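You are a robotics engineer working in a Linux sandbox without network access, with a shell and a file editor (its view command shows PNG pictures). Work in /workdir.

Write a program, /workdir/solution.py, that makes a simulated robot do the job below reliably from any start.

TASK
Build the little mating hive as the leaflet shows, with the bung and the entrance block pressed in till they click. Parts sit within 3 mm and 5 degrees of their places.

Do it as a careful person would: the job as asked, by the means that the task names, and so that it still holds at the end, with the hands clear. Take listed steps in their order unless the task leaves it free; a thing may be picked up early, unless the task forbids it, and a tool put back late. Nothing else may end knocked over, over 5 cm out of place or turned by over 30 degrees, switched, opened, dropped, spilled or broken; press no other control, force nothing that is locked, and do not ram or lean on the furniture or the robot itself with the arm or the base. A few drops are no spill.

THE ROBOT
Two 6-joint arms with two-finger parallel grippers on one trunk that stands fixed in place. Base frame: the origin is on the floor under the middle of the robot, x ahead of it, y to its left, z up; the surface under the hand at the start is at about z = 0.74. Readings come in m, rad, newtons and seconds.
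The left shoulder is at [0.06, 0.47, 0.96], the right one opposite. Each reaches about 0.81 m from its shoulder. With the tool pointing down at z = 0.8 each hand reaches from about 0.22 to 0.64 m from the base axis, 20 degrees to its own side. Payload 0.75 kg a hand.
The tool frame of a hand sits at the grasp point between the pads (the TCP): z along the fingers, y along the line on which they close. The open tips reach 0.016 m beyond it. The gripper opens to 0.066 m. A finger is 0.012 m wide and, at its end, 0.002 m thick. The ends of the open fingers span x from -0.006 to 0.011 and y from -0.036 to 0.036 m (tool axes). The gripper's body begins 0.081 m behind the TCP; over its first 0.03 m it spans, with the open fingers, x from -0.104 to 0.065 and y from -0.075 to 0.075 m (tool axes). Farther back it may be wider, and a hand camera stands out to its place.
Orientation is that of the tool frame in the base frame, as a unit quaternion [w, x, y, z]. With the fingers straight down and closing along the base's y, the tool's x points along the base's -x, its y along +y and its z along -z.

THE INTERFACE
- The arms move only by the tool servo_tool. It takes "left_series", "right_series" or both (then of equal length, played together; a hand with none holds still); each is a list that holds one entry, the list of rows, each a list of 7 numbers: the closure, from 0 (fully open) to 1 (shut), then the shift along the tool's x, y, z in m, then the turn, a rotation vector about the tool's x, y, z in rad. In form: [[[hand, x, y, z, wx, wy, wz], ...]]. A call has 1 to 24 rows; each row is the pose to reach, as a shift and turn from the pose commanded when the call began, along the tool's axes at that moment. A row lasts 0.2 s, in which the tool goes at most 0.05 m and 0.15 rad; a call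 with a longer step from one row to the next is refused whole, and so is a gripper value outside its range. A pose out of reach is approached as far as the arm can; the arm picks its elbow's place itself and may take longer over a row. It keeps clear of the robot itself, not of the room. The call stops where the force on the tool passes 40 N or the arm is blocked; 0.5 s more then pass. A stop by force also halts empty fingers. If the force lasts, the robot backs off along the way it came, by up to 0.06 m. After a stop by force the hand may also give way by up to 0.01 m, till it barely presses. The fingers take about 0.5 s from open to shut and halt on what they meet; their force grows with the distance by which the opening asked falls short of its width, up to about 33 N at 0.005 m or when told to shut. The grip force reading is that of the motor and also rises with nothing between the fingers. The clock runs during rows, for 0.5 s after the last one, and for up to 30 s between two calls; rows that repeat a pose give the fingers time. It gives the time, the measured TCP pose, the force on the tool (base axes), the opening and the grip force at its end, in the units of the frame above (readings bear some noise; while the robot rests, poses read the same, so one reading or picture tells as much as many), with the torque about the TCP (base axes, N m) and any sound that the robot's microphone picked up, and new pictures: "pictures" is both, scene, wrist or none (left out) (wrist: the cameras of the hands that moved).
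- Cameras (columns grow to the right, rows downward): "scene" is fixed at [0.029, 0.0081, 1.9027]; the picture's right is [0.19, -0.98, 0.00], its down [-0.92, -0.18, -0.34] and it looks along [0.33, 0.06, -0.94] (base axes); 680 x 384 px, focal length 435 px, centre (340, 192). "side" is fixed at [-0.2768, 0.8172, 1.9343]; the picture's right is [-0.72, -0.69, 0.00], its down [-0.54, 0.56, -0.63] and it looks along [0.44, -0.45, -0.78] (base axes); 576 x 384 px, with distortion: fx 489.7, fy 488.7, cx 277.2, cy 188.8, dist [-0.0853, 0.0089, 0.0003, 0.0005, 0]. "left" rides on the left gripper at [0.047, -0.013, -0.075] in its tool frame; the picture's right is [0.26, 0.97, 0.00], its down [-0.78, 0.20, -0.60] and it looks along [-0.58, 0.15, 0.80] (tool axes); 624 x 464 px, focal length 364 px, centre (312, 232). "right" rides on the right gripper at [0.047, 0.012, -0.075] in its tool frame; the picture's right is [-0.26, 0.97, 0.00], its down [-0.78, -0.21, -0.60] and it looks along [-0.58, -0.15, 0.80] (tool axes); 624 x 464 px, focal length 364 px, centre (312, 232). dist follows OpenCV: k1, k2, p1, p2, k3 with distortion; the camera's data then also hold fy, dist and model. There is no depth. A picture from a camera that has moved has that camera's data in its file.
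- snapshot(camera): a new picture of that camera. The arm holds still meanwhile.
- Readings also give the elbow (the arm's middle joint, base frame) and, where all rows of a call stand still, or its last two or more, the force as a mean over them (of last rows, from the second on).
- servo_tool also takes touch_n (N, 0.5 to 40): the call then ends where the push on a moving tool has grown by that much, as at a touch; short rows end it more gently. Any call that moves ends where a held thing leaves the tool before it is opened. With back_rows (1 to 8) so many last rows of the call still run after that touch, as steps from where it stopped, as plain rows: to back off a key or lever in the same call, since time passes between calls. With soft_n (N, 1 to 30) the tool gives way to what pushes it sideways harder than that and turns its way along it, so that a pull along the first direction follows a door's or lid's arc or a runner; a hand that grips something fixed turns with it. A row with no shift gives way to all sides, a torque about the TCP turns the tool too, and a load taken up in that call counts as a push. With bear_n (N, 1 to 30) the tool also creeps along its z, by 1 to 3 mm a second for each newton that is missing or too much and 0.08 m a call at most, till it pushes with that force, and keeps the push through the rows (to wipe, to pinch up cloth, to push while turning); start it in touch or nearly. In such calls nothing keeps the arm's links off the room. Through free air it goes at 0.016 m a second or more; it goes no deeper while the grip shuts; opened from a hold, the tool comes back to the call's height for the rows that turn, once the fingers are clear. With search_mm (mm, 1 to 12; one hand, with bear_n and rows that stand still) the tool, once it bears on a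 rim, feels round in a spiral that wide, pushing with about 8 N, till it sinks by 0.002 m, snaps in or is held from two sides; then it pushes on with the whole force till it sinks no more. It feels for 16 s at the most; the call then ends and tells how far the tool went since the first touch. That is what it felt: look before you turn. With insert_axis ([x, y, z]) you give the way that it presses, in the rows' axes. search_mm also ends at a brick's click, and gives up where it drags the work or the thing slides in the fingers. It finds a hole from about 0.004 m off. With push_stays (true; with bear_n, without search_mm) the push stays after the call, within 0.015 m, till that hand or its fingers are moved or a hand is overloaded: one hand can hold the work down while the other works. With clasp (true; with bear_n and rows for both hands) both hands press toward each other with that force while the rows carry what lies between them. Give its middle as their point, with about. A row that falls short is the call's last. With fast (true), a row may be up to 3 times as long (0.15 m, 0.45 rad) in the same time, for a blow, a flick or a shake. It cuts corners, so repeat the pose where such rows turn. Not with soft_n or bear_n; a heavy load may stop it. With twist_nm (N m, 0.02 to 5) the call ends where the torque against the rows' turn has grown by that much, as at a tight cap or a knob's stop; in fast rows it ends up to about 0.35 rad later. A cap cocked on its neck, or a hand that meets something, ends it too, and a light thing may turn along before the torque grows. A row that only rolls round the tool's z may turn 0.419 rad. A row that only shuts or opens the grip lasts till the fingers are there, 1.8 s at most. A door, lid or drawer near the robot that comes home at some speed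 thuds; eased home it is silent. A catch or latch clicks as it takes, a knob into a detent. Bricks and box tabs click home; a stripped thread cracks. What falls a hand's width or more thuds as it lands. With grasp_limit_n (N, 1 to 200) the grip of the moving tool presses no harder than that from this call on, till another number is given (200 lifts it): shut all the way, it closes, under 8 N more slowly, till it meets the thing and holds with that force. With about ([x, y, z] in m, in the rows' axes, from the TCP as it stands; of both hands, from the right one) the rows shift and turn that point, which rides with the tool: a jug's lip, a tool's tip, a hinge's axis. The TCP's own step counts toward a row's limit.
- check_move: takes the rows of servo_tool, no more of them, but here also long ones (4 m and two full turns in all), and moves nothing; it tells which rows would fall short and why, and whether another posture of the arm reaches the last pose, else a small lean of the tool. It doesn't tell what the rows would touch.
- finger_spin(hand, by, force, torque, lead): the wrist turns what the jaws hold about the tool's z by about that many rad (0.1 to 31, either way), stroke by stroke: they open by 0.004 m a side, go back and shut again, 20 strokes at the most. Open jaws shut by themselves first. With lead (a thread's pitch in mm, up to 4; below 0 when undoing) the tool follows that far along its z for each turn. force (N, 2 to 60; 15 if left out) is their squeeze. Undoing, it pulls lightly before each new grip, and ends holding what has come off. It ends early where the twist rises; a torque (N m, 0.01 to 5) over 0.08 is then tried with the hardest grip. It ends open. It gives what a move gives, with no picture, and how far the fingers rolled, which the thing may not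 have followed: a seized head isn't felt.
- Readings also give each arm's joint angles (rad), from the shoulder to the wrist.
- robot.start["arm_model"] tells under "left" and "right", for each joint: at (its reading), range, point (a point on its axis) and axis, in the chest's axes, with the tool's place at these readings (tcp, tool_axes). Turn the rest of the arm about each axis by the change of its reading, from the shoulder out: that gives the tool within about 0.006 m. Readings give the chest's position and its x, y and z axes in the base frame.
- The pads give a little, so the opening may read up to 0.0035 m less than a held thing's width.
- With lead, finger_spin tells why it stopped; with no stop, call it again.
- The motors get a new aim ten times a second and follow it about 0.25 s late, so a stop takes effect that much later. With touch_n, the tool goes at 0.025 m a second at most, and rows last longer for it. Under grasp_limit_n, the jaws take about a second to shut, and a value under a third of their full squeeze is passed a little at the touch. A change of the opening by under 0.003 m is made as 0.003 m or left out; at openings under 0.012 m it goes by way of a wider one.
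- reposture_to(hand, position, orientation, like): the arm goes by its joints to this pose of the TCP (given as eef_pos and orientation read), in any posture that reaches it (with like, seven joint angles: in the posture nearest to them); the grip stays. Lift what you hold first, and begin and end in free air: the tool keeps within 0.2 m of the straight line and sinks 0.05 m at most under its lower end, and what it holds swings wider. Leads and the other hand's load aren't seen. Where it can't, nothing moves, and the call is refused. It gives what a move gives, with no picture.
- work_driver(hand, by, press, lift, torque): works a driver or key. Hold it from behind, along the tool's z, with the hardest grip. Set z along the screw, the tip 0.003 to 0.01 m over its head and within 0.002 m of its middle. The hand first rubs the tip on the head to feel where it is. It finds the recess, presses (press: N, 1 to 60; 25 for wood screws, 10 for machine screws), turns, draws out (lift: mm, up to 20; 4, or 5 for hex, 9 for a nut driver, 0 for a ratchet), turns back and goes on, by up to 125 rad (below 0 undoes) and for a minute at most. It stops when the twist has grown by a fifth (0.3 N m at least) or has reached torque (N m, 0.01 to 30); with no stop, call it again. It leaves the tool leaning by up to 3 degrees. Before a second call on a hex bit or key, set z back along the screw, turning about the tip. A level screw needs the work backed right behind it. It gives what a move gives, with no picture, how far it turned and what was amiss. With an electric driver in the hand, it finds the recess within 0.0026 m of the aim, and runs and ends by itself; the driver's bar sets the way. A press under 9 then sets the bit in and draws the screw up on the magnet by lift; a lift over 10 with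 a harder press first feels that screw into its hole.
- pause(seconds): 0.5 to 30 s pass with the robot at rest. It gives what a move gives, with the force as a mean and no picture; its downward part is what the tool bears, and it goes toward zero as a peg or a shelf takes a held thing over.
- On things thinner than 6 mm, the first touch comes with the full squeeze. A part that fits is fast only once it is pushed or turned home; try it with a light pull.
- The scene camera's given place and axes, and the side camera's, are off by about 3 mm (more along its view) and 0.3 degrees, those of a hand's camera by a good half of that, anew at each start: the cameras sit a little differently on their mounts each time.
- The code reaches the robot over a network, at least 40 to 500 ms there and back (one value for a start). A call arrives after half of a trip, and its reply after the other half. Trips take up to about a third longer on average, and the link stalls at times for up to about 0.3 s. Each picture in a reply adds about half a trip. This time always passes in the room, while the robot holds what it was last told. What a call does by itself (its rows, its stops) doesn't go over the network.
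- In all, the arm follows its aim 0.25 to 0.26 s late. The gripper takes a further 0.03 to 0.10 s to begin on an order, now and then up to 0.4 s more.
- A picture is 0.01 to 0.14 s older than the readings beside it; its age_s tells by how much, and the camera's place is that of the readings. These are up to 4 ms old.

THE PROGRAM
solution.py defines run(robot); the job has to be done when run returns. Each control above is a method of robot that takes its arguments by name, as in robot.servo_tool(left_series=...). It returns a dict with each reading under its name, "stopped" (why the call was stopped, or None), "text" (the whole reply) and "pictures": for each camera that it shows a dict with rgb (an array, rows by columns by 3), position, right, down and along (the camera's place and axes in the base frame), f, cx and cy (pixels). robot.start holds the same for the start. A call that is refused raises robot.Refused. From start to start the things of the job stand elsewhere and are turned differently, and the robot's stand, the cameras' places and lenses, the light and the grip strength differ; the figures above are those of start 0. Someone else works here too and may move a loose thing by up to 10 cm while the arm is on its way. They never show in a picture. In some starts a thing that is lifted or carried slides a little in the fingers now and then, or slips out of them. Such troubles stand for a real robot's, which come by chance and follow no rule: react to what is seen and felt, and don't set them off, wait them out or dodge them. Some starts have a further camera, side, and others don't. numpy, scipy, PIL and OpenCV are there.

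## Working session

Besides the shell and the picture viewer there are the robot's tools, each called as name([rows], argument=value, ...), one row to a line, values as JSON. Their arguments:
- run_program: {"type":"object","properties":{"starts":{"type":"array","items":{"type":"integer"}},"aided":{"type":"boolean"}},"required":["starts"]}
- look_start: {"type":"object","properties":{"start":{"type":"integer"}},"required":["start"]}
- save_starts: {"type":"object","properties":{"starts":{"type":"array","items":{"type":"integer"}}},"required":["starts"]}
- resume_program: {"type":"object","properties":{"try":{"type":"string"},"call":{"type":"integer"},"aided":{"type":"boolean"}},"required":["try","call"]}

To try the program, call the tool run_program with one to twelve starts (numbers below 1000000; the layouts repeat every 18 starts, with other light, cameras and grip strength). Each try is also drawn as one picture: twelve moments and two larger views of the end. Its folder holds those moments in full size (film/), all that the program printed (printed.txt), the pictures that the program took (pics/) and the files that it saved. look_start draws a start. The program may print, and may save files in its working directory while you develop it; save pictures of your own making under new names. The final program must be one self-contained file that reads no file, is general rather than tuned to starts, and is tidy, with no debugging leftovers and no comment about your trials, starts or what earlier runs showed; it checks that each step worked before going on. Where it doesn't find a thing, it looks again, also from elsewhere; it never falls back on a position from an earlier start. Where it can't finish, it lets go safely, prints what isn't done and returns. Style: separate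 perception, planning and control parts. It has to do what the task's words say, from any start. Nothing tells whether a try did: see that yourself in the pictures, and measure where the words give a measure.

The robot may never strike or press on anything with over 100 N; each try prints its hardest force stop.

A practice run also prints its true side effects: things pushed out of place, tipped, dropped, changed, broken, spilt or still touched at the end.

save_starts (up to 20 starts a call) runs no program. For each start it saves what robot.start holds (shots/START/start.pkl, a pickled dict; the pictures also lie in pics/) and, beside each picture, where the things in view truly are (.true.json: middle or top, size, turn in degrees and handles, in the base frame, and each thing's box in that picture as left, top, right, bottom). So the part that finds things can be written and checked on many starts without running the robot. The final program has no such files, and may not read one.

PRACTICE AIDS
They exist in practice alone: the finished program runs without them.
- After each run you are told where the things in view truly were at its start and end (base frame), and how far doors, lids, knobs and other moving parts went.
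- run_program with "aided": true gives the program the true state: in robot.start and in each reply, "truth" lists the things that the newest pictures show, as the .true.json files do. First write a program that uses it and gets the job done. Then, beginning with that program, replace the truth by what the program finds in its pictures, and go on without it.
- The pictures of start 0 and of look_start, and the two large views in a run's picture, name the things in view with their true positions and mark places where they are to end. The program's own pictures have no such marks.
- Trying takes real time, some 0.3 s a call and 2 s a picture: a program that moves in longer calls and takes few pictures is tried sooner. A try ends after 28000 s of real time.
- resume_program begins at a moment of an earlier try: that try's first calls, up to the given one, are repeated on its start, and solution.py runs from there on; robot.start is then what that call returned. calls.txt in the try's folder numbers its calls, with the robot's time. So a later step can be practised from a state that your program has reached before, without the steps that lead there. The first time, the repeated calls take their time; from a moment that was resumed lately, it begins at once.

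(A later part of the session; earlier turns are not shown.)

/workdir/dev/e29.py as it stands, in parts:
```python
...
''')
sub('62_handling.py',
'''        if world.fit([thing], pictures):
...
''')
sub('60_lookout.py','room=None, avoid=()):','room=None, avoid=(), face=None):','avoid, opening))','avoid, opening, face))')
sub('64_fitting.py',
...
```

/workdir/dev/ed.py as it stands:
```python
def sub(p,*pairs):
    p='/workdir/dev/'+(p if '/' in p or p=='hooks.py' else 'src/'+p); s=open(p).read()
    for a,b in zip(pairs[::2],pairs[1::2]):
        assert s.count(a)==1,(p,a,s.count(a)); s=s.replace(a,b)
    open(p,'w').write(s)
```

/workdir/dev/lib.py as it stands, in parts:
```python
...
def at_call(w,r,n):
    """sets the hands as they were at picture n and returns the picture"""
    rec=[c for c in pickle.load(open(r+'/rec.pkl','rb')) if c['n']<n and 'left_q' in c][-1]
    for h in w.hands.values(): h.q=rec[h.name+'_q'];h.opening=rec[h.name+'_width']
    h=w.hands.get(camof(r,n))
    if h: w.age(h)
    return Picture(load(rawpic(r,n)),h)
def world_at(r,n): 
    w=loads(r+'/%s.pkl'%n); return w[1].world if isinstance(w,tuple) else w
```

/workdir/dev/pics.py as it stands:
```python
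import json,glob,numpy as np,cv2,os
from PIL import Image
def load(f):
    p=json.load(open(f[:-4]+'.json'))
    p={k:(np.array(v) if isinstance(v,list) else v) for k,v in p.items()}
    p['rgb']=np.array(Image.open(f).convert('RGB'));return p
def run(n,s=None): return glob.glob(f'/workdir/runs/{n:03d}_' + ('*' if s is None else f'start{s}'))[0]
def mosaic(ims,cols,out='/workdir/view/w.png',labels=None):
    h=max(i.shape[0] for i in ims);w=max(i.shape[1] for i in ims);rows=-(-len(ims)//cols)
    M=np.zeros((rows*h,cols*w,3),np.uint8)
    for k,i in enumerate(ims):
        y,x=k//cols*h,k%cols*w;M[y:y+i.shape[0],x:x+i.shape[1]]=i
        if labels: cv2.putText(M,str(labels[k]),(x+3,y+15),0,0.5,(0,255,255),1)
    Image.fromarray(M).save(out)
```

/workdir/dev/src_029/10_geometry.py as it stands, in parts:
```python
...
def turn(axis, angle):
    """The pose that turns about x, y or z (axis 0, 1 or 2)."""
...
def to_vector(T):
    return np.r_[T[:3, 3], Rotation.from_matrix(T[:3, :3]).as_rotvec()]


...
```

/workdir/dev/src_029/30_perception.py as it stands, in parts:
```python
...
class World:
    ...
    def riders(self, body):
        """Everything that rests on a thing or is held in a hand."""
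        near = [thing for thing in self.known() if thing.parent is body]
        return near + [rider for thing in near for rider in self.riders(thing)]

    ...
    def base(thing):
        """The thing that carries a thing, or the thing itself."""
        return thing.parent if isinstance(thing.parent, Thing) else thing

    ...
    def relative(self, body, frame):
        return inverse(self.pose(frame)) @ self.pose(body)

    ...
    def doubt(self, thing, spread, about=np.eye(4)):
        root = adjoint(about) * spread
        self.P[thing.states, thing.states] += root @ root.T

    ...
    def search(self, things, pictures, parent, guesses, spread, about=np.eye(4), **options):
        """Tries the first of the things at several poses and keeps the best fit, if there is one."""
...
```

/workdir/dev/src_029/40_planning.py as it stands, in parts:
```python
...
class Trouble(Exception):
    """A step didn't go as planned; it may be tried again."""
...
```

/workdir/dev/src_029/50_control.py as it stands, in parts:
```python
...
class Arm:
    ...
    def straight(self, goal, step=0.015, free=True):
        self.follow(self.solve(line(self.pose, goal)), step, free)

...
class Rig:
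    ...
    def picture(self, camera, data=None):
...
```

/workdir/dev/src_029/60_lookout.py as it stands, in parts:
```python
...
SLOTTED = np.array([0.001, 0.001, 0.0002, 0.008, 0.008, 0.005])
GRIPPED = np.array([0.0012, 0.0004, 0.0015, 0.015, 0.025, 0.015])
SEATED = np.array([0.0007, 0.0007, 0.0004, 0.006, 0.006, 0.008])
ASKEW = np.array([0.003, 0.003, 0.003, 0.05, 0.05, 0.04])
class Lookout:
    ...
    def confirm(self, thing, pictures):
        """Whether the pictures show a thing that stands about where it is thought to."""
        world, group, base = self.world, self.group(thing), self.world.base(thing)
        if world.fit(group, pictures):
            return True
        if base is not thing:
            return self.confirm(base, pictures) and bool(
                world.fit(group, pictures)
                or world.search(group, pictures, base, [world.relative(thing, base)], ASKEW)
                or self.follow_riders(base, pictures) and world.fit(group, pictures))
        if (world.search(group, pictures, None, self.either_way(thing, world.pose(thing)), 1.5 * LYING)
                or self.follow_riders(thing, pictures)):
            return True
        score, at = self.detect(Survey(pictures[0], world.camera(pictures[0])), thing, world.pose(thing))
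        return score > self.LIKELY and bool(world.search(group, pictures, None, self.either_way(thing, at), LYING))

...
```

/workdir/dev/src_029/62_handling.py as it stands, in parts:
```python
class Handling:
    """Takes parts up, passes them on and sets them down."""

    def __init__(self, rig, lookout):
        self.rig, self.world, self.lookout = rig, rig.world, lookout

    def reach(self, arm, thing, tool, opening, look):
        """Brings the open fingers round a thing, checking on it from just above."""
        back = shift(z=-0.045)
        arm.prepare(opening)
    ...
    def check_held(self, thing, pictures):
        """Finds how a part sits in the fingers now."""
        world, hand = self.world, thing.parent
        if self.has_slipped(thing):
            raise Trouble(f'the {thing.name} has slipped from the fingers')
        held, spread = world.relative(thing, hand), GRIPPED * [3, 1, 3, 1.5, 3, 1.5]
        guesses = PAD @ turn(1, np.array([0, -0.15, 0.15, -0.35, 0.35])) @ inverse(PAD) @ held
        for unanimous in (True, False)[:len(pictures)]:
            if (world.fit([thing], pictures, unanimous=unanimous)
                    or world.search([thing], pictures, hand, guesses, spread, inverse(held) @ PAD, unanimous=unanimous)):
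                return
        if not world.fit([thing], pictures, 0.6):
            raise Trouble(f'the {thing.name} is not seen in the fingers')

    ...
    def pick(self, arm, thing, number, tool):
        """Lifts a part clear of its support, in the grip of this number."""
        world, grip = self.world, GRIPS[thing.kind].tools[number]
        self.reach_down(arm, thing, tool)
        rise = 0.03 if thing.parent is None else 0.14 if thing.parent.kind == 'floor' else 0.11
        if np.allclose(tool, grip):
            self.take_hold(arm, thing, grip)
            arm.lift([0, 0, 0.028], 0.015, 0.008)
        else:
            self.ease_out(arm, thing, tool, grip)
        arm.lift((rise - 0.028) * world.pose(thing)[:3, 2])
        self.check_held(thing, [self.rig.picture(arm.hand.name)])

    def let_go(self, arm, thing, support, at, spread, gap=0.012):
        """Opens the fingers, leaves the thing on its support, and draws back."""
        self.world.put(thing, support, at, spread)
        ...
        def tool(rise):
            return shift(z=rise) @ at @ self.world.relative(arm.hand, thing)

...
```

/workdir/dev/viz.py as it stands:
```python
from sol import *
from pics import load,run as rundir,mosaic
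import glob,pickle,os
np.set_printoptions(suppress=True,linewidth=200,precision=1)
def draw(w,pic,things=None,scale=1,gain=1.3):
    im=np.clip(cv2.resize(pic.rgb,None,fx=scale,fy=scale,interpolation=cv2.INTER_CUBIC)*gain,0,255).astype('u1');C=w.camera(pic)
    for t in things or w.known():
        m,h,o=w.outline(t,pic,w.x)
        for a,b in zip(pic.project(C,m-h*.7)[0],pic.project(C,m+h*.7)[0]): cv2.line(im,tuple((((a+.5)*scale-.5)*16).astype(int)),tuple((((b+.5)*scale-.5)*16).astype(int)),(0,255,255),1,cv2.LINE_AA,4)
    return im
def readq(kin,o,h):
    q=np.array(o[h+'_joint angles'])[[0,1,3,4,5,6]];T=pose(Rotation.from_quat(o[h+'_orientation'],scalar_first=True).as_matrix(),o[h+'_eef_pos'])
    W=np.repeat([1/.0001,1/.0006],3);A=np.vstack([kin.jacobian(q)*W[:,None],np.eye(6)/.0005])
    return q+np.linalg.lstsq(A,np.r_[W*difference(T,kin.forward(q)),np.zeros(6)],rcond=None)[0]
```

```bash
cd /workdir; cat dev/hooks.py dev/sm.sh dev/lg.sh dev/lib.py; cat dev/ed.py
```

```text
# ---------------------------------------------------------------- dev hooks
import sys, types, pickle, io, base64, traceback, time, zlib
np.set_printoptions(suppress=True, linewidth=200, precision=1)
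_m = types.ModuleType('sol'); sys.modules['sol'] = _m
for _k, _v in list(globals().items()):
    if isinstance(_v, type) and _v.__module__ == World.__module__ and _k != 'World': _v.__module__ = 'sol'; setattr(_m, _k, _v)
World.__module__ = 'sol'; _m.World = World
D = types.SimpleNamespace(n=0, t=0, log=open('log.txt', 'w'), rec=[], job=None, depth=0, report='', quiet=False)
def log(*a): print('%d %.0fs' % (D.n, D.t), ' ' * D.depth, *a, file=D.log, flush=True)
class Spy:
    def __init__(s, robot): s.r = robot; s.start = robot.start; s.Refused = robot.Refused
    def __getattr__(s, name):
        def call(**k):
            D.n += 1
            r = getattr(s.r, name)(**k); D.t = r.get('time', D.t)
            if name != 'snapshot':
                rec = {a: b for a, b in r.items() if a not in ('pictures', 'truth', 'text')}; rec['n'] = D.n; rec['opts'] = {a: b for a, b in k.items() if 'series' not in a}
                rec['moved'] = [h for h in HANDS if h + '_series' in k]; D.rec.append(rec)
                extra = [l for l in r['text'].split('\n') if not l.startswith(('time', 'left_', 'right_', 'chest', 'truth'))]
                extra = [l for l in extra if l.strip() and 'joints allow' not in l and 'stops so far' not in l]
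                if r['stopped'] or extra: log('!!', extra, *[(h, r[h + '_eef_pos'], r[h + '_ft_force'], r[h + '_width']) for h in rec['moved'] if r['stopped']])
            return r
        return call
_play = Rig.play
def play(s, aims, **o):
    try: _play(s, aims, **o)
    finally:
        for h, a in s.arms.items(): D.rec[-1][h + '_aim'] = a.aim.copy(); D.rec[-1][h + '_q'] = a.hand.q.copy(); D.rec[-1][h + '_side'] = a.side.copy(); D.rec[-1][h + '_lag'] = a.lag.copy()
Rig.play = play
def overlay(w, pic, things):
    im = np.clip(pic.rgb * 1.2, 0, 255).astype('u1'); C = w.camera(pic)
    for t in things:
        m, h, o = w.outline(t, pic, w.x)
        for a, b in zip(pic.project(C, m - h * .6)[0], pic.project(C, m + h * .6)[0]): cv2.line(im, tuple((a * 16).astype(int)), tuple((b * 16).astype(int)), (0, 255, 255), 1, cv2.LINE_AA, 4)
    return im[..., ::-1]
_picture = Rig.picture
def picture(s, camera, data=None):
    p = _picture(s, camera, data); p.n = D.n; return p
Rig.picture = picture
_conv = World._convinces
def conv(w, things, m, needed):
    hits, weight, number, step = m.hits, m.trace.weight, m.trace.number, m.step
    D.report = f'{hits @ weight / weight.sum():.2f} chi {step @ step:.0f}/{len(step)} ' + ' '.join(f'{things[k].name[:2]}{m.share(number == k, 0):.2f}x{(number == k).sum()}' for k in np.unique(number) if (number == k).sum() > 15 or k == 0)
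    if len(m.trace.pictures) > 1: D.report += ' |' + ''.join(f' {m.share(m.trace.shot == k, 0):.2f}x{(m.trace.shot == k).sum()}' for k in range(2))
    return _conv(w, things, m, needed)
World._convinces = conv
_fit = World.fit
def fit(w, things, pictures, *a, **k):
    D.report = 'unseen'; m = _fit(w, things, pictures, *a, **k)
    if D.report == 'told': return m
    log(('s-' if D.quiet else '') + ('fit' if m else 'FAIL'), things[0].name, [p.n for p in pictures], D.report, '=%.0f' % m if D.quiet else '')
    D.report = 'told'
    for p in pictures:
        if not D.quiet and (m or getattr(p, 'drawn', 0) == 0):
            p.drawn = 1; cv2.imwrite('o%04d.jpg' % p.n, overlay(w, p, w.known()), [1, 85])
            if not m and p is pictures[0]: open('w%04d.pkl' % p.n, 'wb').write(dumps(w))
    return m
World.fit = fit
_search = World.search
def search(w, things, pictures, *a, **k):
    D.quiet = True
    try: m = _search(w, things, pictures, *a, **k)
    finally: D.quiet = False
    for p in pictures:
        if m: cv2.imwrite('o%04d.jpg' % p.n, overlay(w, p, w.known()), [1, 85])
    return m
World.search = search
def where(T): return '%.0f %.0f %.0f' % (*T[:2, 3] * 1e3, np.degrees(yaw_of(T))) if T is not None else None
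_detect = Lookout.detect
def detect(s, survey, thing, around=None, *a):
    r = _detect(s, survey, thing, around, *a); d = around is not None and r[1] is not None and np.linalg.norm((r[1] - around)[:2, 3]) * 1e3
    D.dets = getattr(D, 'dets', []) + ['%s %.2f %s' % (thing.name, r[0], '~%.0f/%.0f' % (d, np.degrees(wrap(yaw_of(r[1]) - yaw_of(around)))) if d and d < 15 else '@' + str(where(r[1])))]
    if not getattr(D, 'batch', 0): log('det', *D.dets); D.dets = []
    return r
Lookout.detect = detect
_glance = Lookout.glance
def glance(s):
    D.batch = 1; old = {t: s.world.pose(t) for t in s.world.lying()}
    try: _glance(s)
    finally: D.batch = 0; log('glance', ', '.join(getattr(D, 'dets', []))); D.dets = []
    for t, T in old.items():
        if not np.allclose(T, s.world.pose(t)): log('!! MOVED', t.name, where(T), '->', where(s.world.pose(t)))
Lookout.glance = glance
def traced(cls, *names):
    for name in names:
        def wrap_(f, name=name):
            def g(s, *a, **k):
                log(name, *[getattr(x, 'name', None) or x.hand.name for x in a if isinstance(x, (Thing, Arm))], *[x for x in a if isinstance(x, (str, float))]); D.depth += 1
                try: return f(s, *a, **k)
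                except Trouble as e:
                    if not getattr(e, 'told', 0): e.told = 1; log('TROUBLE in', name, e)
                    raise
                finally: D.depth -= 1
            return g
        setattr(cls, name, wrap_(getattr(cls, name)))
traced(Handling, 'pick', 'set_down', 'pass_on'); traced(Job, 'park_part', 'drag', 'build', 'recover', 'bring_floor'); traced(Lookout, 'sight', 'hunt', 'find_fallen', 'calibrate')
_close = Handling.take_hold
def take_hold(s, arm, thing, grip, *a):
    e = to_vector(inverse(grip @ PAD) @ s.world.relative(arm.hand, thing) @ PAD) * 1e3
    try: _close(s, arm, thing, grip, *a)
    finally: log('close err', e, 'lean %.0f' % np.degrees(np.arccos(-grip[2, 2])), 'pad', (grip @ PAD)[:3, 3] * 1e3, 'q', (arm.q * 100).round().astype(int), 'width %.1f' % (arm.hand.opening * 1e3))
Handling.take_hold = take_hold
_held = Handling.check_held
def check_held(s, thing, pictures):
    a = s.world.relative(thing, thing.parent); _held(s, thing, pictures); b = s.world.relative(thing, thing.parent)
    v = to_vector(inverse(PAD) @ b @ inverse(a) @ PAD) * 1e3
    if max(np.linalg.norm(v[:3]), np.linalg.norm(v[3:]) / 20) > 1: log('held moved', v, 'w %.1f' % (thing.parent.opening * 1e3))
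Handling.check_held = check_held
_look = Fitting.look
def look(s, *a, **k):
    r = _look(s, *a, **k); log('offset', s.offset() * 1e3); return r
Fitting.look = look
class Pk(pickle.Pickler):
    def persistent_id(s, o):
        if isinstance(o, Spy): return 'robot'
        if isinstance(o, Floorplan): return 'plan'
        if isinstance(o, Shape): return next(k for k, v in SHAPES.items() if v is o)
def dumps(o): b = io.BytesIO(); Pk(b).dump(o); return zlib.compress(b.getvalue())
def loads(b, robot=None):
    u = pickle.Unpickler(io.BytesIO(zlib.decompress(b))); u.persistent_load = lambda k: robot if k == 'robot' else None if k == 'plan' else SHAPES[k]; return u.load()
def checkpoint(tag):
    open('ck%04d.pkl' % D.n, 'wb').write(dumps((D.n, D.job, tag))); log('CHECKPOINT', tag)
    pickle.dump(D.rec, open('rec.pkl', 'wb'))
_build = Job.build
def build(s, thing):
    checkpoint(thing.name); _build(s, thing)
    w = s.world; log('DONE', thing.name, to_vector(inverse(PLACES[thing.name]) @ w.relative(thing, s.floor))[:3] * 1e3, 'misfit %.2f' % misfit(thing, w.relative(thing, s.floor)), 'hive', where(w.pose(s.floor)),
        *(['feeder', w.relative(w['feeder'], s.floor)[:3, 3] * 1e3] if thing.name in ('excluder', 'frame 4') else []))
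Job.build = build
_bring = Job.bring_floor
def bring(s): checkpoint('floor'); _bring(s); log('STATION', where(s.world.pose(s.floor)), '%.1f' % s.station_cost)
Job.bring_floor = bring
_recover = Job.recover
def recover(s, thoroughly): checkpoint('recover'); _recover(s, thoroughly)
Job.recover = recover
_press = PressFitting.press
def press(s, *a):
    n = len(D.rec); _press(s, *a); R = s.world.pose(s.floor)[:3, :3]
    log('press', ' | '.join('%s %s%s' % ((np.array(c['left_eef_pos']) - D.rec[n - 1]['left_eef_pos']) @ R @ s.WAY * 1e3 // .1 / 10, np.round([c['left_ft_force'] @ R @ s.WAY, c['right_ft_force'] @ R @ s.WAY]).astype(int), c.get('heard') or '') for c in D.rec[n:]))
PressFitting.press = press
traced(Fitting, 'offer', 'release', 'turn_back'); traced(PressFitting, 'push_home'); traced(BlockFitting, 'set_brace', 'start_in')
RESUME = None
_run = run
def run(robot):
    spy = Spy(robot)
    try:
        if RESUME:
            D.n, job, tag = loads(base64.b64decode(RESUME), spy); D.job = job; job.rig.read(robot.start); job.plan = Floorplan(job.world)
            if globals().get('PATCH'): PATCH(job)
            for t in job.world.things.values():
                for k, v in vars(Thing(t.name, t.kind, t.states)).items(): vars(t).setdefault(k, v)
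            try:
                if tag == 'recover': job.recover(False)
                if not job.station_cost: job.attempt(job.bring_floor)
                for _ in range(17):
                    if job.to_do() and job.to_do()[0].name != STOP: job.attempt(job.build, job.to_do()[0])
            except Trouble as e: print('Stopping', e)
            job.finish()
        else:
            init = Job.__init__
            def grab(s, r): init(s, r); D.job = s
            Job.__init__ = grab; _run(spy)
    except Exception: log('CRASH', traceback.format_exc()); print(D.n, traceback.format_exc()[-400:])
    log('END cpu %.0f' % time.process_time(), [t.name for t in D.job.to_do()]); checkpoint('end')
STOP = None
#!/bin/bash
# usage: sm.sh RUN [START] : short summary of logs
for d in /workdir/runs/$(printf %03d $1)_start${2:-*}; do echo "== $(basename $d) offers $(grep -c ' offer ' $d/log.txt) FAILs $(grep -c ' FAIL' $d/log.txt)"; grep -E "TROUBLE|!!|CRASH|END|STATION|Error" $d/log.txt | grep -v "\['heard: snap'\]" | cut -c1-${W:-190} | sed 's/  */ /g' | head -${N:-14}; done
#!/bin/bash
# usage: lg.sh RUN START FROMCALL TOCALL [grep -v pattern]
awk -v a=$3 -v b=$4 '$1>=a && $1<=b' /workdir/runs/$(printf %03d $1)_start$2/log.txt | grep -v "${5:-s-FAIL}" | grep -v "\['stops so far: [0-9]*, the hardest at [0-9]* N'\]$" | sed 's/  */ /g; s/stops so far: [0-9]*, the hardest at [0-9]* N//; s/(the readings are from after the stop)//; s/; the commanded pose is now the measured one//; s/ [0-9]*s / /' | cut -c1-${W:-170}
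from viz import *
import sys,zlib,io
def loads(f):
    u = pickle.Unpickler(io.BytesIO(zlib.decompress(open(f,'rb').read()))); u.persistent_load = lambda k: None if k in('robot','plan') else SHAPES[k]; return u.load()
def rawpic(r,n):
    calls=[l.split() for l in open(r+'/calls.txt')]
    snaps=[int(c[0]) for c in calls if 'snapshot' in c]
    fs=[f for f in sorted(glob.glob(r+'/pics/*.png'),key=lambda f:int(os.path.basename(f).split('_')[0])) if not os.path.basename(f).startswith('000')]
    return fs[len(fs)-len(snaps)+snaps.index(n)] if len(fs)>=len(snaps) else fs[snaps.index(n)-len(snaps)]
import re
def camof(r,n): return re.search(r'_(left|right|scene)\.png',rawpic(r,n)).group(1)
def at_call(w,r,n):
    """sets the hands as they were at picture n and returns the picture"""
    rec=[c for c in pickle.load(open(r+'/rec.pkl','rb')) if c['n']<n and 'left_q' in c][-1]
    for h in w.hands.values(): h.q=rec[h.name+'_q'];h.opening=rec[h.name+'_width']
    h=w.hands.get(camof(r,n))
    if h: w.age(h)
    return Picture(load(rawpic(r,n)),h)
def world_at(r,n): 
    w=loads(r+'/%s.pkl'%n); return w[1].world if isinstance(w,tuple) else w
def sub(p,*pairs):
    p='/workdir/dev/'+(p if '/' in p or p=='hooks.py' else 'src/'+p); s=open(p).read()
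    for a,b in zip(pairs[::2],pairs[1::2]):
        assert s.count(a)==1,(p,a,s.count(a)); s=s.replace(a,b)
    open(p,'w').write(s)
```

```bash
cd /workdir; N=20 W=150 dev/sm.sh 29 | grep -v "^[0-9]* [0-9]*s STATION" | cut -c1-170
```

```text
== 029_start25 offers 23 FAILs 18
330 533s TROUBLE in build no clear way for the arm
763 1096s TROUBLE in pick the bung is not under the hand
880 1268s END cpu 181 []
== 029_start29 offers 23 FAILs 0
923 1644s END cpu 178 []
== 029_start32 offers 21 FAILs 2
852 1255s END cpu 177 []
== 029_start36 offers 27 FAILs 1
931 1521s END cpu 178 []
== 029_start37 offers 20 FAILs 0
291 602s !! ['heard: pop']
812 1562s END cpu 154 []
== 029_start38 offers 25 FAILs 3
132 280s !! ['stopped in row 2 (left hand): the held thing left the tool; the commanded pose is now the measured one'] ('left', [0.6178, 0.4413, 0.
132 280s TROUBLE in pick stopped in row 2 (left hand): the held thing left the tool; the commanded pose is now the measured one
794 1253s !! ['stopped in row 6 (left hand): the held thing left the tool; the commanded pose is now the measured one'] ('left', [0.3899, 0.4818, 0
794 1253s TROUBLE in pick stopped in row 6 (left hand): the held thing left the tool; the commanded pose is now the measured one
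937 1510s END cpu 186 []
== 029_start39 offers 37 FAILs 26
349 523s TROUBLE in pick the block is not under the hand
354 533s !! MOVED block 521 678 -150 -> 602 683 -150
394 589s !! ['heard: pop']
636 869s TROUBLE in pick the feeder is not under the hand
647 899s TROUBLE in pick the feeder is not under the hand
1150 1604s END cpu 237 []
== 029_start41 offers 23 FAILs 7
213 337s TROUBLE in pick the fingers have missed the right wall
854 1179s !! ['stopped in row 3 (left hand): the force on the tool passed its limit at 40 N (the readings are from after the stop); the commanded po
863 1191s TROUBLE in build the bung is not in its place
941 1329s END cpu 176 []
== 029_start42 offers 26 FAILs 3
860 1473s TROUBLE in build no clear way for the arm
863 1478s !! ['left hand out of reach, approached as far as the arm can: row 6 (row 6: the arm would meet the other arm; short by 0.006 m and 0.0 ra
972 1696s END cpu 192 []
== 029_start44 offers 23 FAILs 3
1003 1529s END cpu 225 []
```

```bash
cd /workdir; dev/lg.sh 29 38 122 175 | cut -c1-150; echo; dev/lg.sh 29 38 786 815 | cut -c1-150
```

```text
122 fit back wall [122] 0.96 chi 6/24 ba0.96x153 ra0.92x206 le1.00x24 ri1.00x42 fr0.97x93 
122 pick left back wall
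126 fit back wall [126] 0.95 chi 4/19 ba0.92x90 ra0.96x95 fr0.98x125 
130 close err [ 0.4 -0.5 1.1 104.8 1.5 -0.3] lean 10 pad [ 4. -4. 77.] q [ 12 84 102 -20 123 188] width 17.6
132 !! ['stopped in row 2 (left hand): the held thing left the tool'] ('left', [0.6178, 0.4413, 0.8671], [-9.0, 1.1, -1.3], 0.0058)
132 TROUBLE in pick stopped in row 2 (left hand): the held thing left the tool
132 CHECKPOINT recover
132 recover
138 CHECKPOINT back wall
138 build back wall
138 find_fallen back wall
138 sight back wall
140 fit back wall [140] 0.96 chi 16/22 ba0.95x121 ra0.97x117 le0.95x60 ri1.00x24 fr1.00x73 
141 glance floor 0.61 ~3/-0, holder 0.68 ~5/0, block 0.84 ~4/-0, roof 0.81 ~3/-2
141 sight back wall left
143 fit back wall [143] 0.97 chi 3/21 ba0.98x116 ra0.97x110 le0.97x40 ri1.00x30 fr0.89x62 
143 pick left back wall
145 fit back wall [145] 0.98 chi 4/19 ba0.99x99 ra0.99x138 fr0.99x138 
151 close err [-0.5 -0.6 1.1 5.1 1.6 -2.3] lean 10 pad [ 4. -4. 77.] q [ 13 81 108 -21 120 191] width 16.2
154 fit back wall [154] 0.91 chi 0/6 ba0.91x78 
159 fit floor [158, 159] 0.90 chi 6/12 fl0.90x455 | 0.91x125 0.90x330 
159 fit back wall [158, 159] 0.96 chi 2/9 ba0.96x140 | 0.97x81 0.94x59 
159 offset [ 0.1 0.9 160.8 0.7 13.8 2.5]
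159 offer 0.124 0.008
162 fit floor [161, 162] 0.89 chi 4/10 fl0.89x328 | 0.90x99 0.89x229 
162 fit back wall [161, 162] 0.98 chi 1/9 ba0.98x140 | 1.00x81 0.96x59 
162 offset [ -0.1 1.1 128.4 -6.8 0.5 2.5]
170 fit floor [169, 170] 0.90 chi 1/10 fl0.90x275 | 0.92x89 0.89x186 
170 fit back wall [169, 170] 0.98 chi 2/9 ba0.98x135 | 1.00x81 0.96x54 
170 offset [ -0.1 0.4 118.8 3.6 2. 3.8]
173 fit floor [172, 173] 0.92 chi 1/10 fl0.92x243 | 0.90x77 0.93x166 
173 fit back wall [172, 173] 0.98 chi 1/9 ba0.98x133 | 0.99x81 0.98x52 
173 offset [ -0.2 -0.2 106.2 2.9 -0.1 2. ]
174 release

788 fit crown [788] 0.91 chi 5/6 cr0.91x95 
793 close err [ 0.2 1.6 -0.4 -6.1 2.2 -0.6] lean 0 pad [ 0. 0. 15.] q [ -3 38 218 0 59 -159] width 17.3
794 !! ['stopped in row 6 (left hand): the held thing left the tool'] ('left', [0.3899, 0.4818, 0.7962], [2.1, 0.8, 0.9], 0.0)
794 TROUBLE in pick stopped in row 6 (left hand): the held thing left the tool
794 CHECKPOINT recover
794 recover
798 CHECKPOINT crown
798 build crown
798 find_fallen crown
798 hunt crown
801 det crown 0.60 ~2/-1
801 sight crown
803 fit crown [803] 0.90 chi 2/6 cr0.90x127 
803 s-fit crown [803] 0.90 chi 0/6 cr0.90x127 =49
803 s-fit crown [803] 0.83 chi 0/6 cr0.83x127 =40
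804 glance floor 0.65 ~4/-1, rack 0.79 ~7/180, holder 0.60 ~5/0, roof 0.82 ~3/-2
804 sight crown left
806 fit crown [806] 0.88 chi 0/6 cr0.88x118 
806 s-fit crown [806] 0.88 chi 0/6 cr0.88x118 =46
806 s-fit crown [806] 0.79 chi 0/6 cr0.79x118 =35
806 pick left crown
809 fit crown [809] 0.88 chi 4/6 cr0.88x103 
813 close err [ 0.2 -0.8 0.4 2.5 1.9 -3.1] lean 0 pad [ 0. 0. 15.] q [ -3 38 218 0 58 -160] width 17.3
```

```bash
cd /workdir; dev/lg.sh 29 41 200 216 | cut -c1-150; echo; dev/lg.sh 29 25 324 334| cut -c1-150; echo;  dev/lg.sh 29 25 752 775 | cut -c1-150; echo; dev/lg.sh 29 42 850 870 | cut -c1-150
```

```text
200 fit left wall [199, 200] 0.93 chi 5/20 le0.99x56 fl0.90x242 ba1.00x80 | 0.95x159 0.91x219 
200 DONE left wall [-0. 0.4 -0.1] misfit 0.17 hive 393 202 179
200 CHECKPOINT right wall
200 build right wall
201 glance bung 0.65 ~8/-120, roof 0.83 ~0/0
201 sight right wall left
205 FAIL right wall [205] 0.76 chi 7/13 ri0.57x54 ra0.91x213 fr0.43x39 
205 fit rack [205] 0.75 chi 5/13 ra0.91x212 ri0.51x53 fr0.44x39 
205 FAIL right wall [205] 0.76 chi 3/13 ri0.56x54 ra0.92x213 fr0.42x39 
205 s-fit right wall [205] 0.78 chi 3/16 ri0.63x54 ra0.92x213 fr0.42x39 =54
205 pick left right wall
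208 fit right wall [208] 0.70 chi 10/10 ri0.79x49 ra0.73x171 fr0.47x27 
213 close err [ 1.2 -5.9 -20.2 40.4 4.8 2.4] lean 8 pad [ 0. 0. 80.] q [ 28 70 117 16 118 164] width 0.0
213 TROUBLE in pick the fingers have missed the right wall
213 CHECKPOINT recover
213 recover

325 close err [-0.8 -1.2 -0.2 -3.3 -4.2 3.6] lean 16 pad [ 0. 0. 84.] q [ 123 73 125 -29 107 -185] width 5.0
328 fit feeder [328] 0.94 chi 1/6 fe0.94x81 
328 held moved [ -0.8 -0. 0.6 3.2 -14.2 -0.9] w 5.0
330 TROUBLE in build no clear way for the arm
330 CHECKPOINT recover
330 recover

756 fit crown [755, 756] 0.91 chi 13/18 cr0.87x203 fl0.94x244 ba0.93x35 | 0.90x98 0.92x398 
756 DONE crown [ 1. -0.6 0.8] misfit 0.53 hive 402 163 -159
756 CHECKPOINT bung
756 build bung
757 glance rack 0.61 ~7/-179
757 sight bung left
760 fit bung [760] 0.94 chi 8/3 bu0.94x40 
760 pick left bung
763 FAIL bung [763] 0.15 chi 8/3 bu0.15x39 
763 det bung 0.29 @326 668 75
763 TROUBLE in pick the bung is not under the hand
763 CHECKPOINT recover
763 recover
766 CHECKPOINT bung
766 build bung
767 glance floor 0.49 ~4/-0, rack 0.71 ~6/-179, holder 0.65 ~6/0, roof 0.81 ~0/-0
767 sight bung left
769 FAIL bung [769] 0.16 chi 1/3 bu0.16x40 
769 det bung 0.83 @377 509 105
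769 s-fit bung [769] 0.96 chi 1/3 bu0.96x40 =22
769 pick left bung
771 fit bung [771] 0.95 chi 0/3 bu0.95x39 
773 fit bung [773] 0.97 chi 0/3 bu0.97x39 

850 fit bung [850] 0.94 chi 0/3 bu0.94x39 
852 fit bung [852] 0.94 chi 1/3 bu0.94x39 
855 close err [ 0.3 0.8 -1. 1. -2.9 0.3] lean 10 pad [ 0. 0. 13.5] q [113 87 121 -2 88 10] width 30.2
858 fit bung [858] 0.92 chi 2/5 bu0.92x34 
858 held moved [-1.6 -0.2 0.2 1. -1.2 -0.7] w 30.2
860 TROUBLE in build no clear way for the arm
860 CHECKPOINT recover
860 recover
863 !! ['left hand out of reach, approached as far as the arm can: row 6 (row 6: the arm would meet the other arm; short by 0.006 m and 0.0 rad)']
868 CHECKPOINT bung
868 build bung
```

```bash
cd /workdir/dev; python ov.py 29 41 2 205 208; sed -n 1,30p ov.py; ./lg.sh 29 41 216 235 | cut -c1-130
```

```text
from pics import *
import sys
# usage: ov.py RUN START cols n1 n2 ...   (overlays o*.jpg; prefix r for the raw picture)
r=run(int(sys.argv[1]),sys.argv[2]);ims=[];lab=[]
calls=[l.split() for l in open(r+'/calls.txt')]
def raw(n):
    snaps=[int(c[0]) for c in calls if 'snapshot' in c]
    fs=[f for f in sorted(glob.glob(r+'/pics/*.png'),key=lambda f:int(os.path.basename(f).split('_')[0])) if not os.path.basename(f).startswith('000')]
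    return fs[len(fs)-len(snaps)+snaps.index(n)] if len(fs)>=len(snaps) else fs[snaps.index(n)-len(snaps)]
if __name__=='__main__':
    for a in sys.argv[4:]:
        f=raw(int(a[1:])) if a[0]=='r' else r+'/o%04d.jpg'%int(a)
        if not os.path.exists(f): f=raw(int(a))
        ims.append(np.array(Image.open(f).convert('RGB')));lab.append(a)
    mosaic(ims,int(sys.argv[3]),labels=lab)
218 CHECKPOINT right wall
218 build right wall
219 glance floor 0.62 ~2/2, rack 0.48 ~6/1, holder 0.63 ~6/1, block 0.72 ~8/8, feeder 0.61 ~3/-0, crown 0.63 ~1/0, bung 0.68 ~0/98
219 sight right wall left
221 fit right wall [221] 0.87 chi 14/11 ri0.99x46 ra0.92x128 fr0.51x31 
221 pick left right wall
224 fit right wall [224] 0.75 chi 4/10 ri0.88x49 ra0.79x133 fr0.45x28 
229 close err [ 0.5 -0.1 0.9 -4. 1.4 -4.8] lean 8 pad [ 0. 0. 80.] q [ 29 75 116 15 119 165] width 8.0
232 fit right wall [232] 1.00 chi 1/4 ri1.00x32 
```

View /workdir/view/w.png

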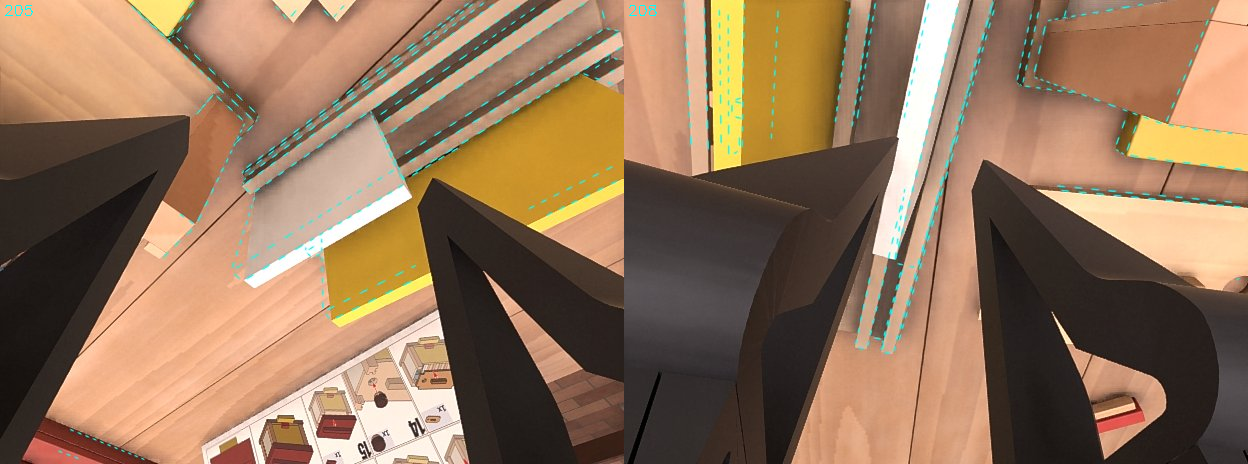

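```bash
cd /workdir/dev; cat > t_lean.py <<'E'
from lib import *
r='/workdir/runs/029_start41'
for leans in ([0],[0,-.06,.06]):
    w=world_at(r,'w0205'); p=at_call(w,r,205); t=w['right wall']; b=w['rack']; group=[t,b,w['front wall']]
    m=w.search(group,[p],b,w.relative(t,b)@turn(0,np.array(leans,float)),ASKEW)
    print(m,to_vector(w.relative(t,b))*1e3)
    t=w['front wall']
    m=w.search([t],[p],b,w.relative(t,b)@turn(0,np.array(leans,float)),ASKEW)
    print(m,to_vector(w.relative(t,b))*1e3)
E
python t_lean.py; cat viz.py | head -30
```

```text
72.36566071426346 [ 68.2 -55.4   6.5 -94.3   1.2   0.3]
14.804770701603703 [  -0.1   -0.2    7.5 -105.9    2.6    0.2]
72.36566071426346 [ 68.2 -55.4   6.5 -94.3   1.2   0.3]
15.143920295625268 [  -0.1   -0.2    7.5 -106.4    2.8    0.3]
from sol import *
from pics import load,run as rundir,mosaic
import glob,pickle,os
np.set_printoptions(suppress=True,linewidth=200,precision=1)
def draw(w,pic,things=None,scale=1,gain=1.3):
    im=np.clip(cv2.resize(pic.rgb,None,fx=scale,fy=scale,interpolation=cv2.INTER_CUBIC)*gain,0,255).astype('u1');C=w.camera(pic)
    for t in things or w.known():
        m,h,o=w.outline(t,pic,w.x)
        for a,b in zip(pic.project(C,m-h*.7)[0],pic.project(C,m+h*.7)[0]): cv2.line(im,tuple((((a+.5)*scale-.5)*16).astype(int)),tuple((((b+.5)*scale-.5)*16).astype(int)),(0,255,255),1,cv2.LINE_AA,4)
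    return im
def readq(kin,o,h):
    q=np.array(o[h+'_joint angles'])[[0,1,3,4,5,6]];T=pose(Rotation.from_quat(o[h+'_orientation'],scalar_first=True).as_matrix(),o[h+'_eef_pos'])
    W=np.repeat([1/.0001,1/.0006],3);A=np.vstack([kin.jacobian(q)*W[:,None],np.eye(6)/.0005])
    return q+np.linalg.lstsq(A,np.r_[W*difference(T,kin.forward(q)),np.zeros(6)],rcond=None)[0]
```

```bash
cd /workdir/dev; python - <<'E'
from ed import sub
sub('60_lookout.py',
"""                or world.search(group, pictures, base, [world.relative(thing, base)], ASKEW)
""",
"""                or world.search(group, pictures, base, world.relative(thing, base) @ turn(0, leans), ASKEW)
""",
"""        if base is not thing:
            return self.confirm""",
"""        if base is not thing:
            leans = np.array([0, -0.09, 0.09] if base.kind == 'rack' else [0])
            return self.confirm""",
"""GRIPPED = np.array""", """JOLTED = np.array([0.0005, 0.0003, 0, 0.025, 0, 0])
GRIPPED = np.array""")
sub('62_handling.py',
"""        if np.allclose(tool, grip):
""",
"""        if thing.parent is world['rack']:
            for wall in set(world.riders(thing.parent)) - {thing}:
                world.doubt(wall, JOLTED)
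        if np.allclose(tool, grip):
""",
"""        self.check_held(thing, [self.rig.picture(arm.hand.name)])
        arm.straight(tool(0.008), 0.01)
        arm.straight(tool(-0.003), 0.005, free=False)
""",
"""        with contextlib.suppress(Unseen):
            self.check_held(thing, [self.rig.picture(arm.hand.name)])
        with contextlib.suppress(Stopped):
            arm.straight(tool(0.008), 0.01)
            arm.straight(tool(-0.003), 0.005, free=False)
""",
"""raise Trouble(f'the {thing.name} is not seen in the fingers')""","""raise Unseen(f'the {thing.name} is not seen in the fingers')""",
"""class Handling:
""","""class Unseen(Trouble):
    \"\"\"The fingers hold a part, but the cameras cannot tell how.\"\"\"


class Handling:
""")
E
cd ..; dev/mk.sh
```

```text
(no output)
```

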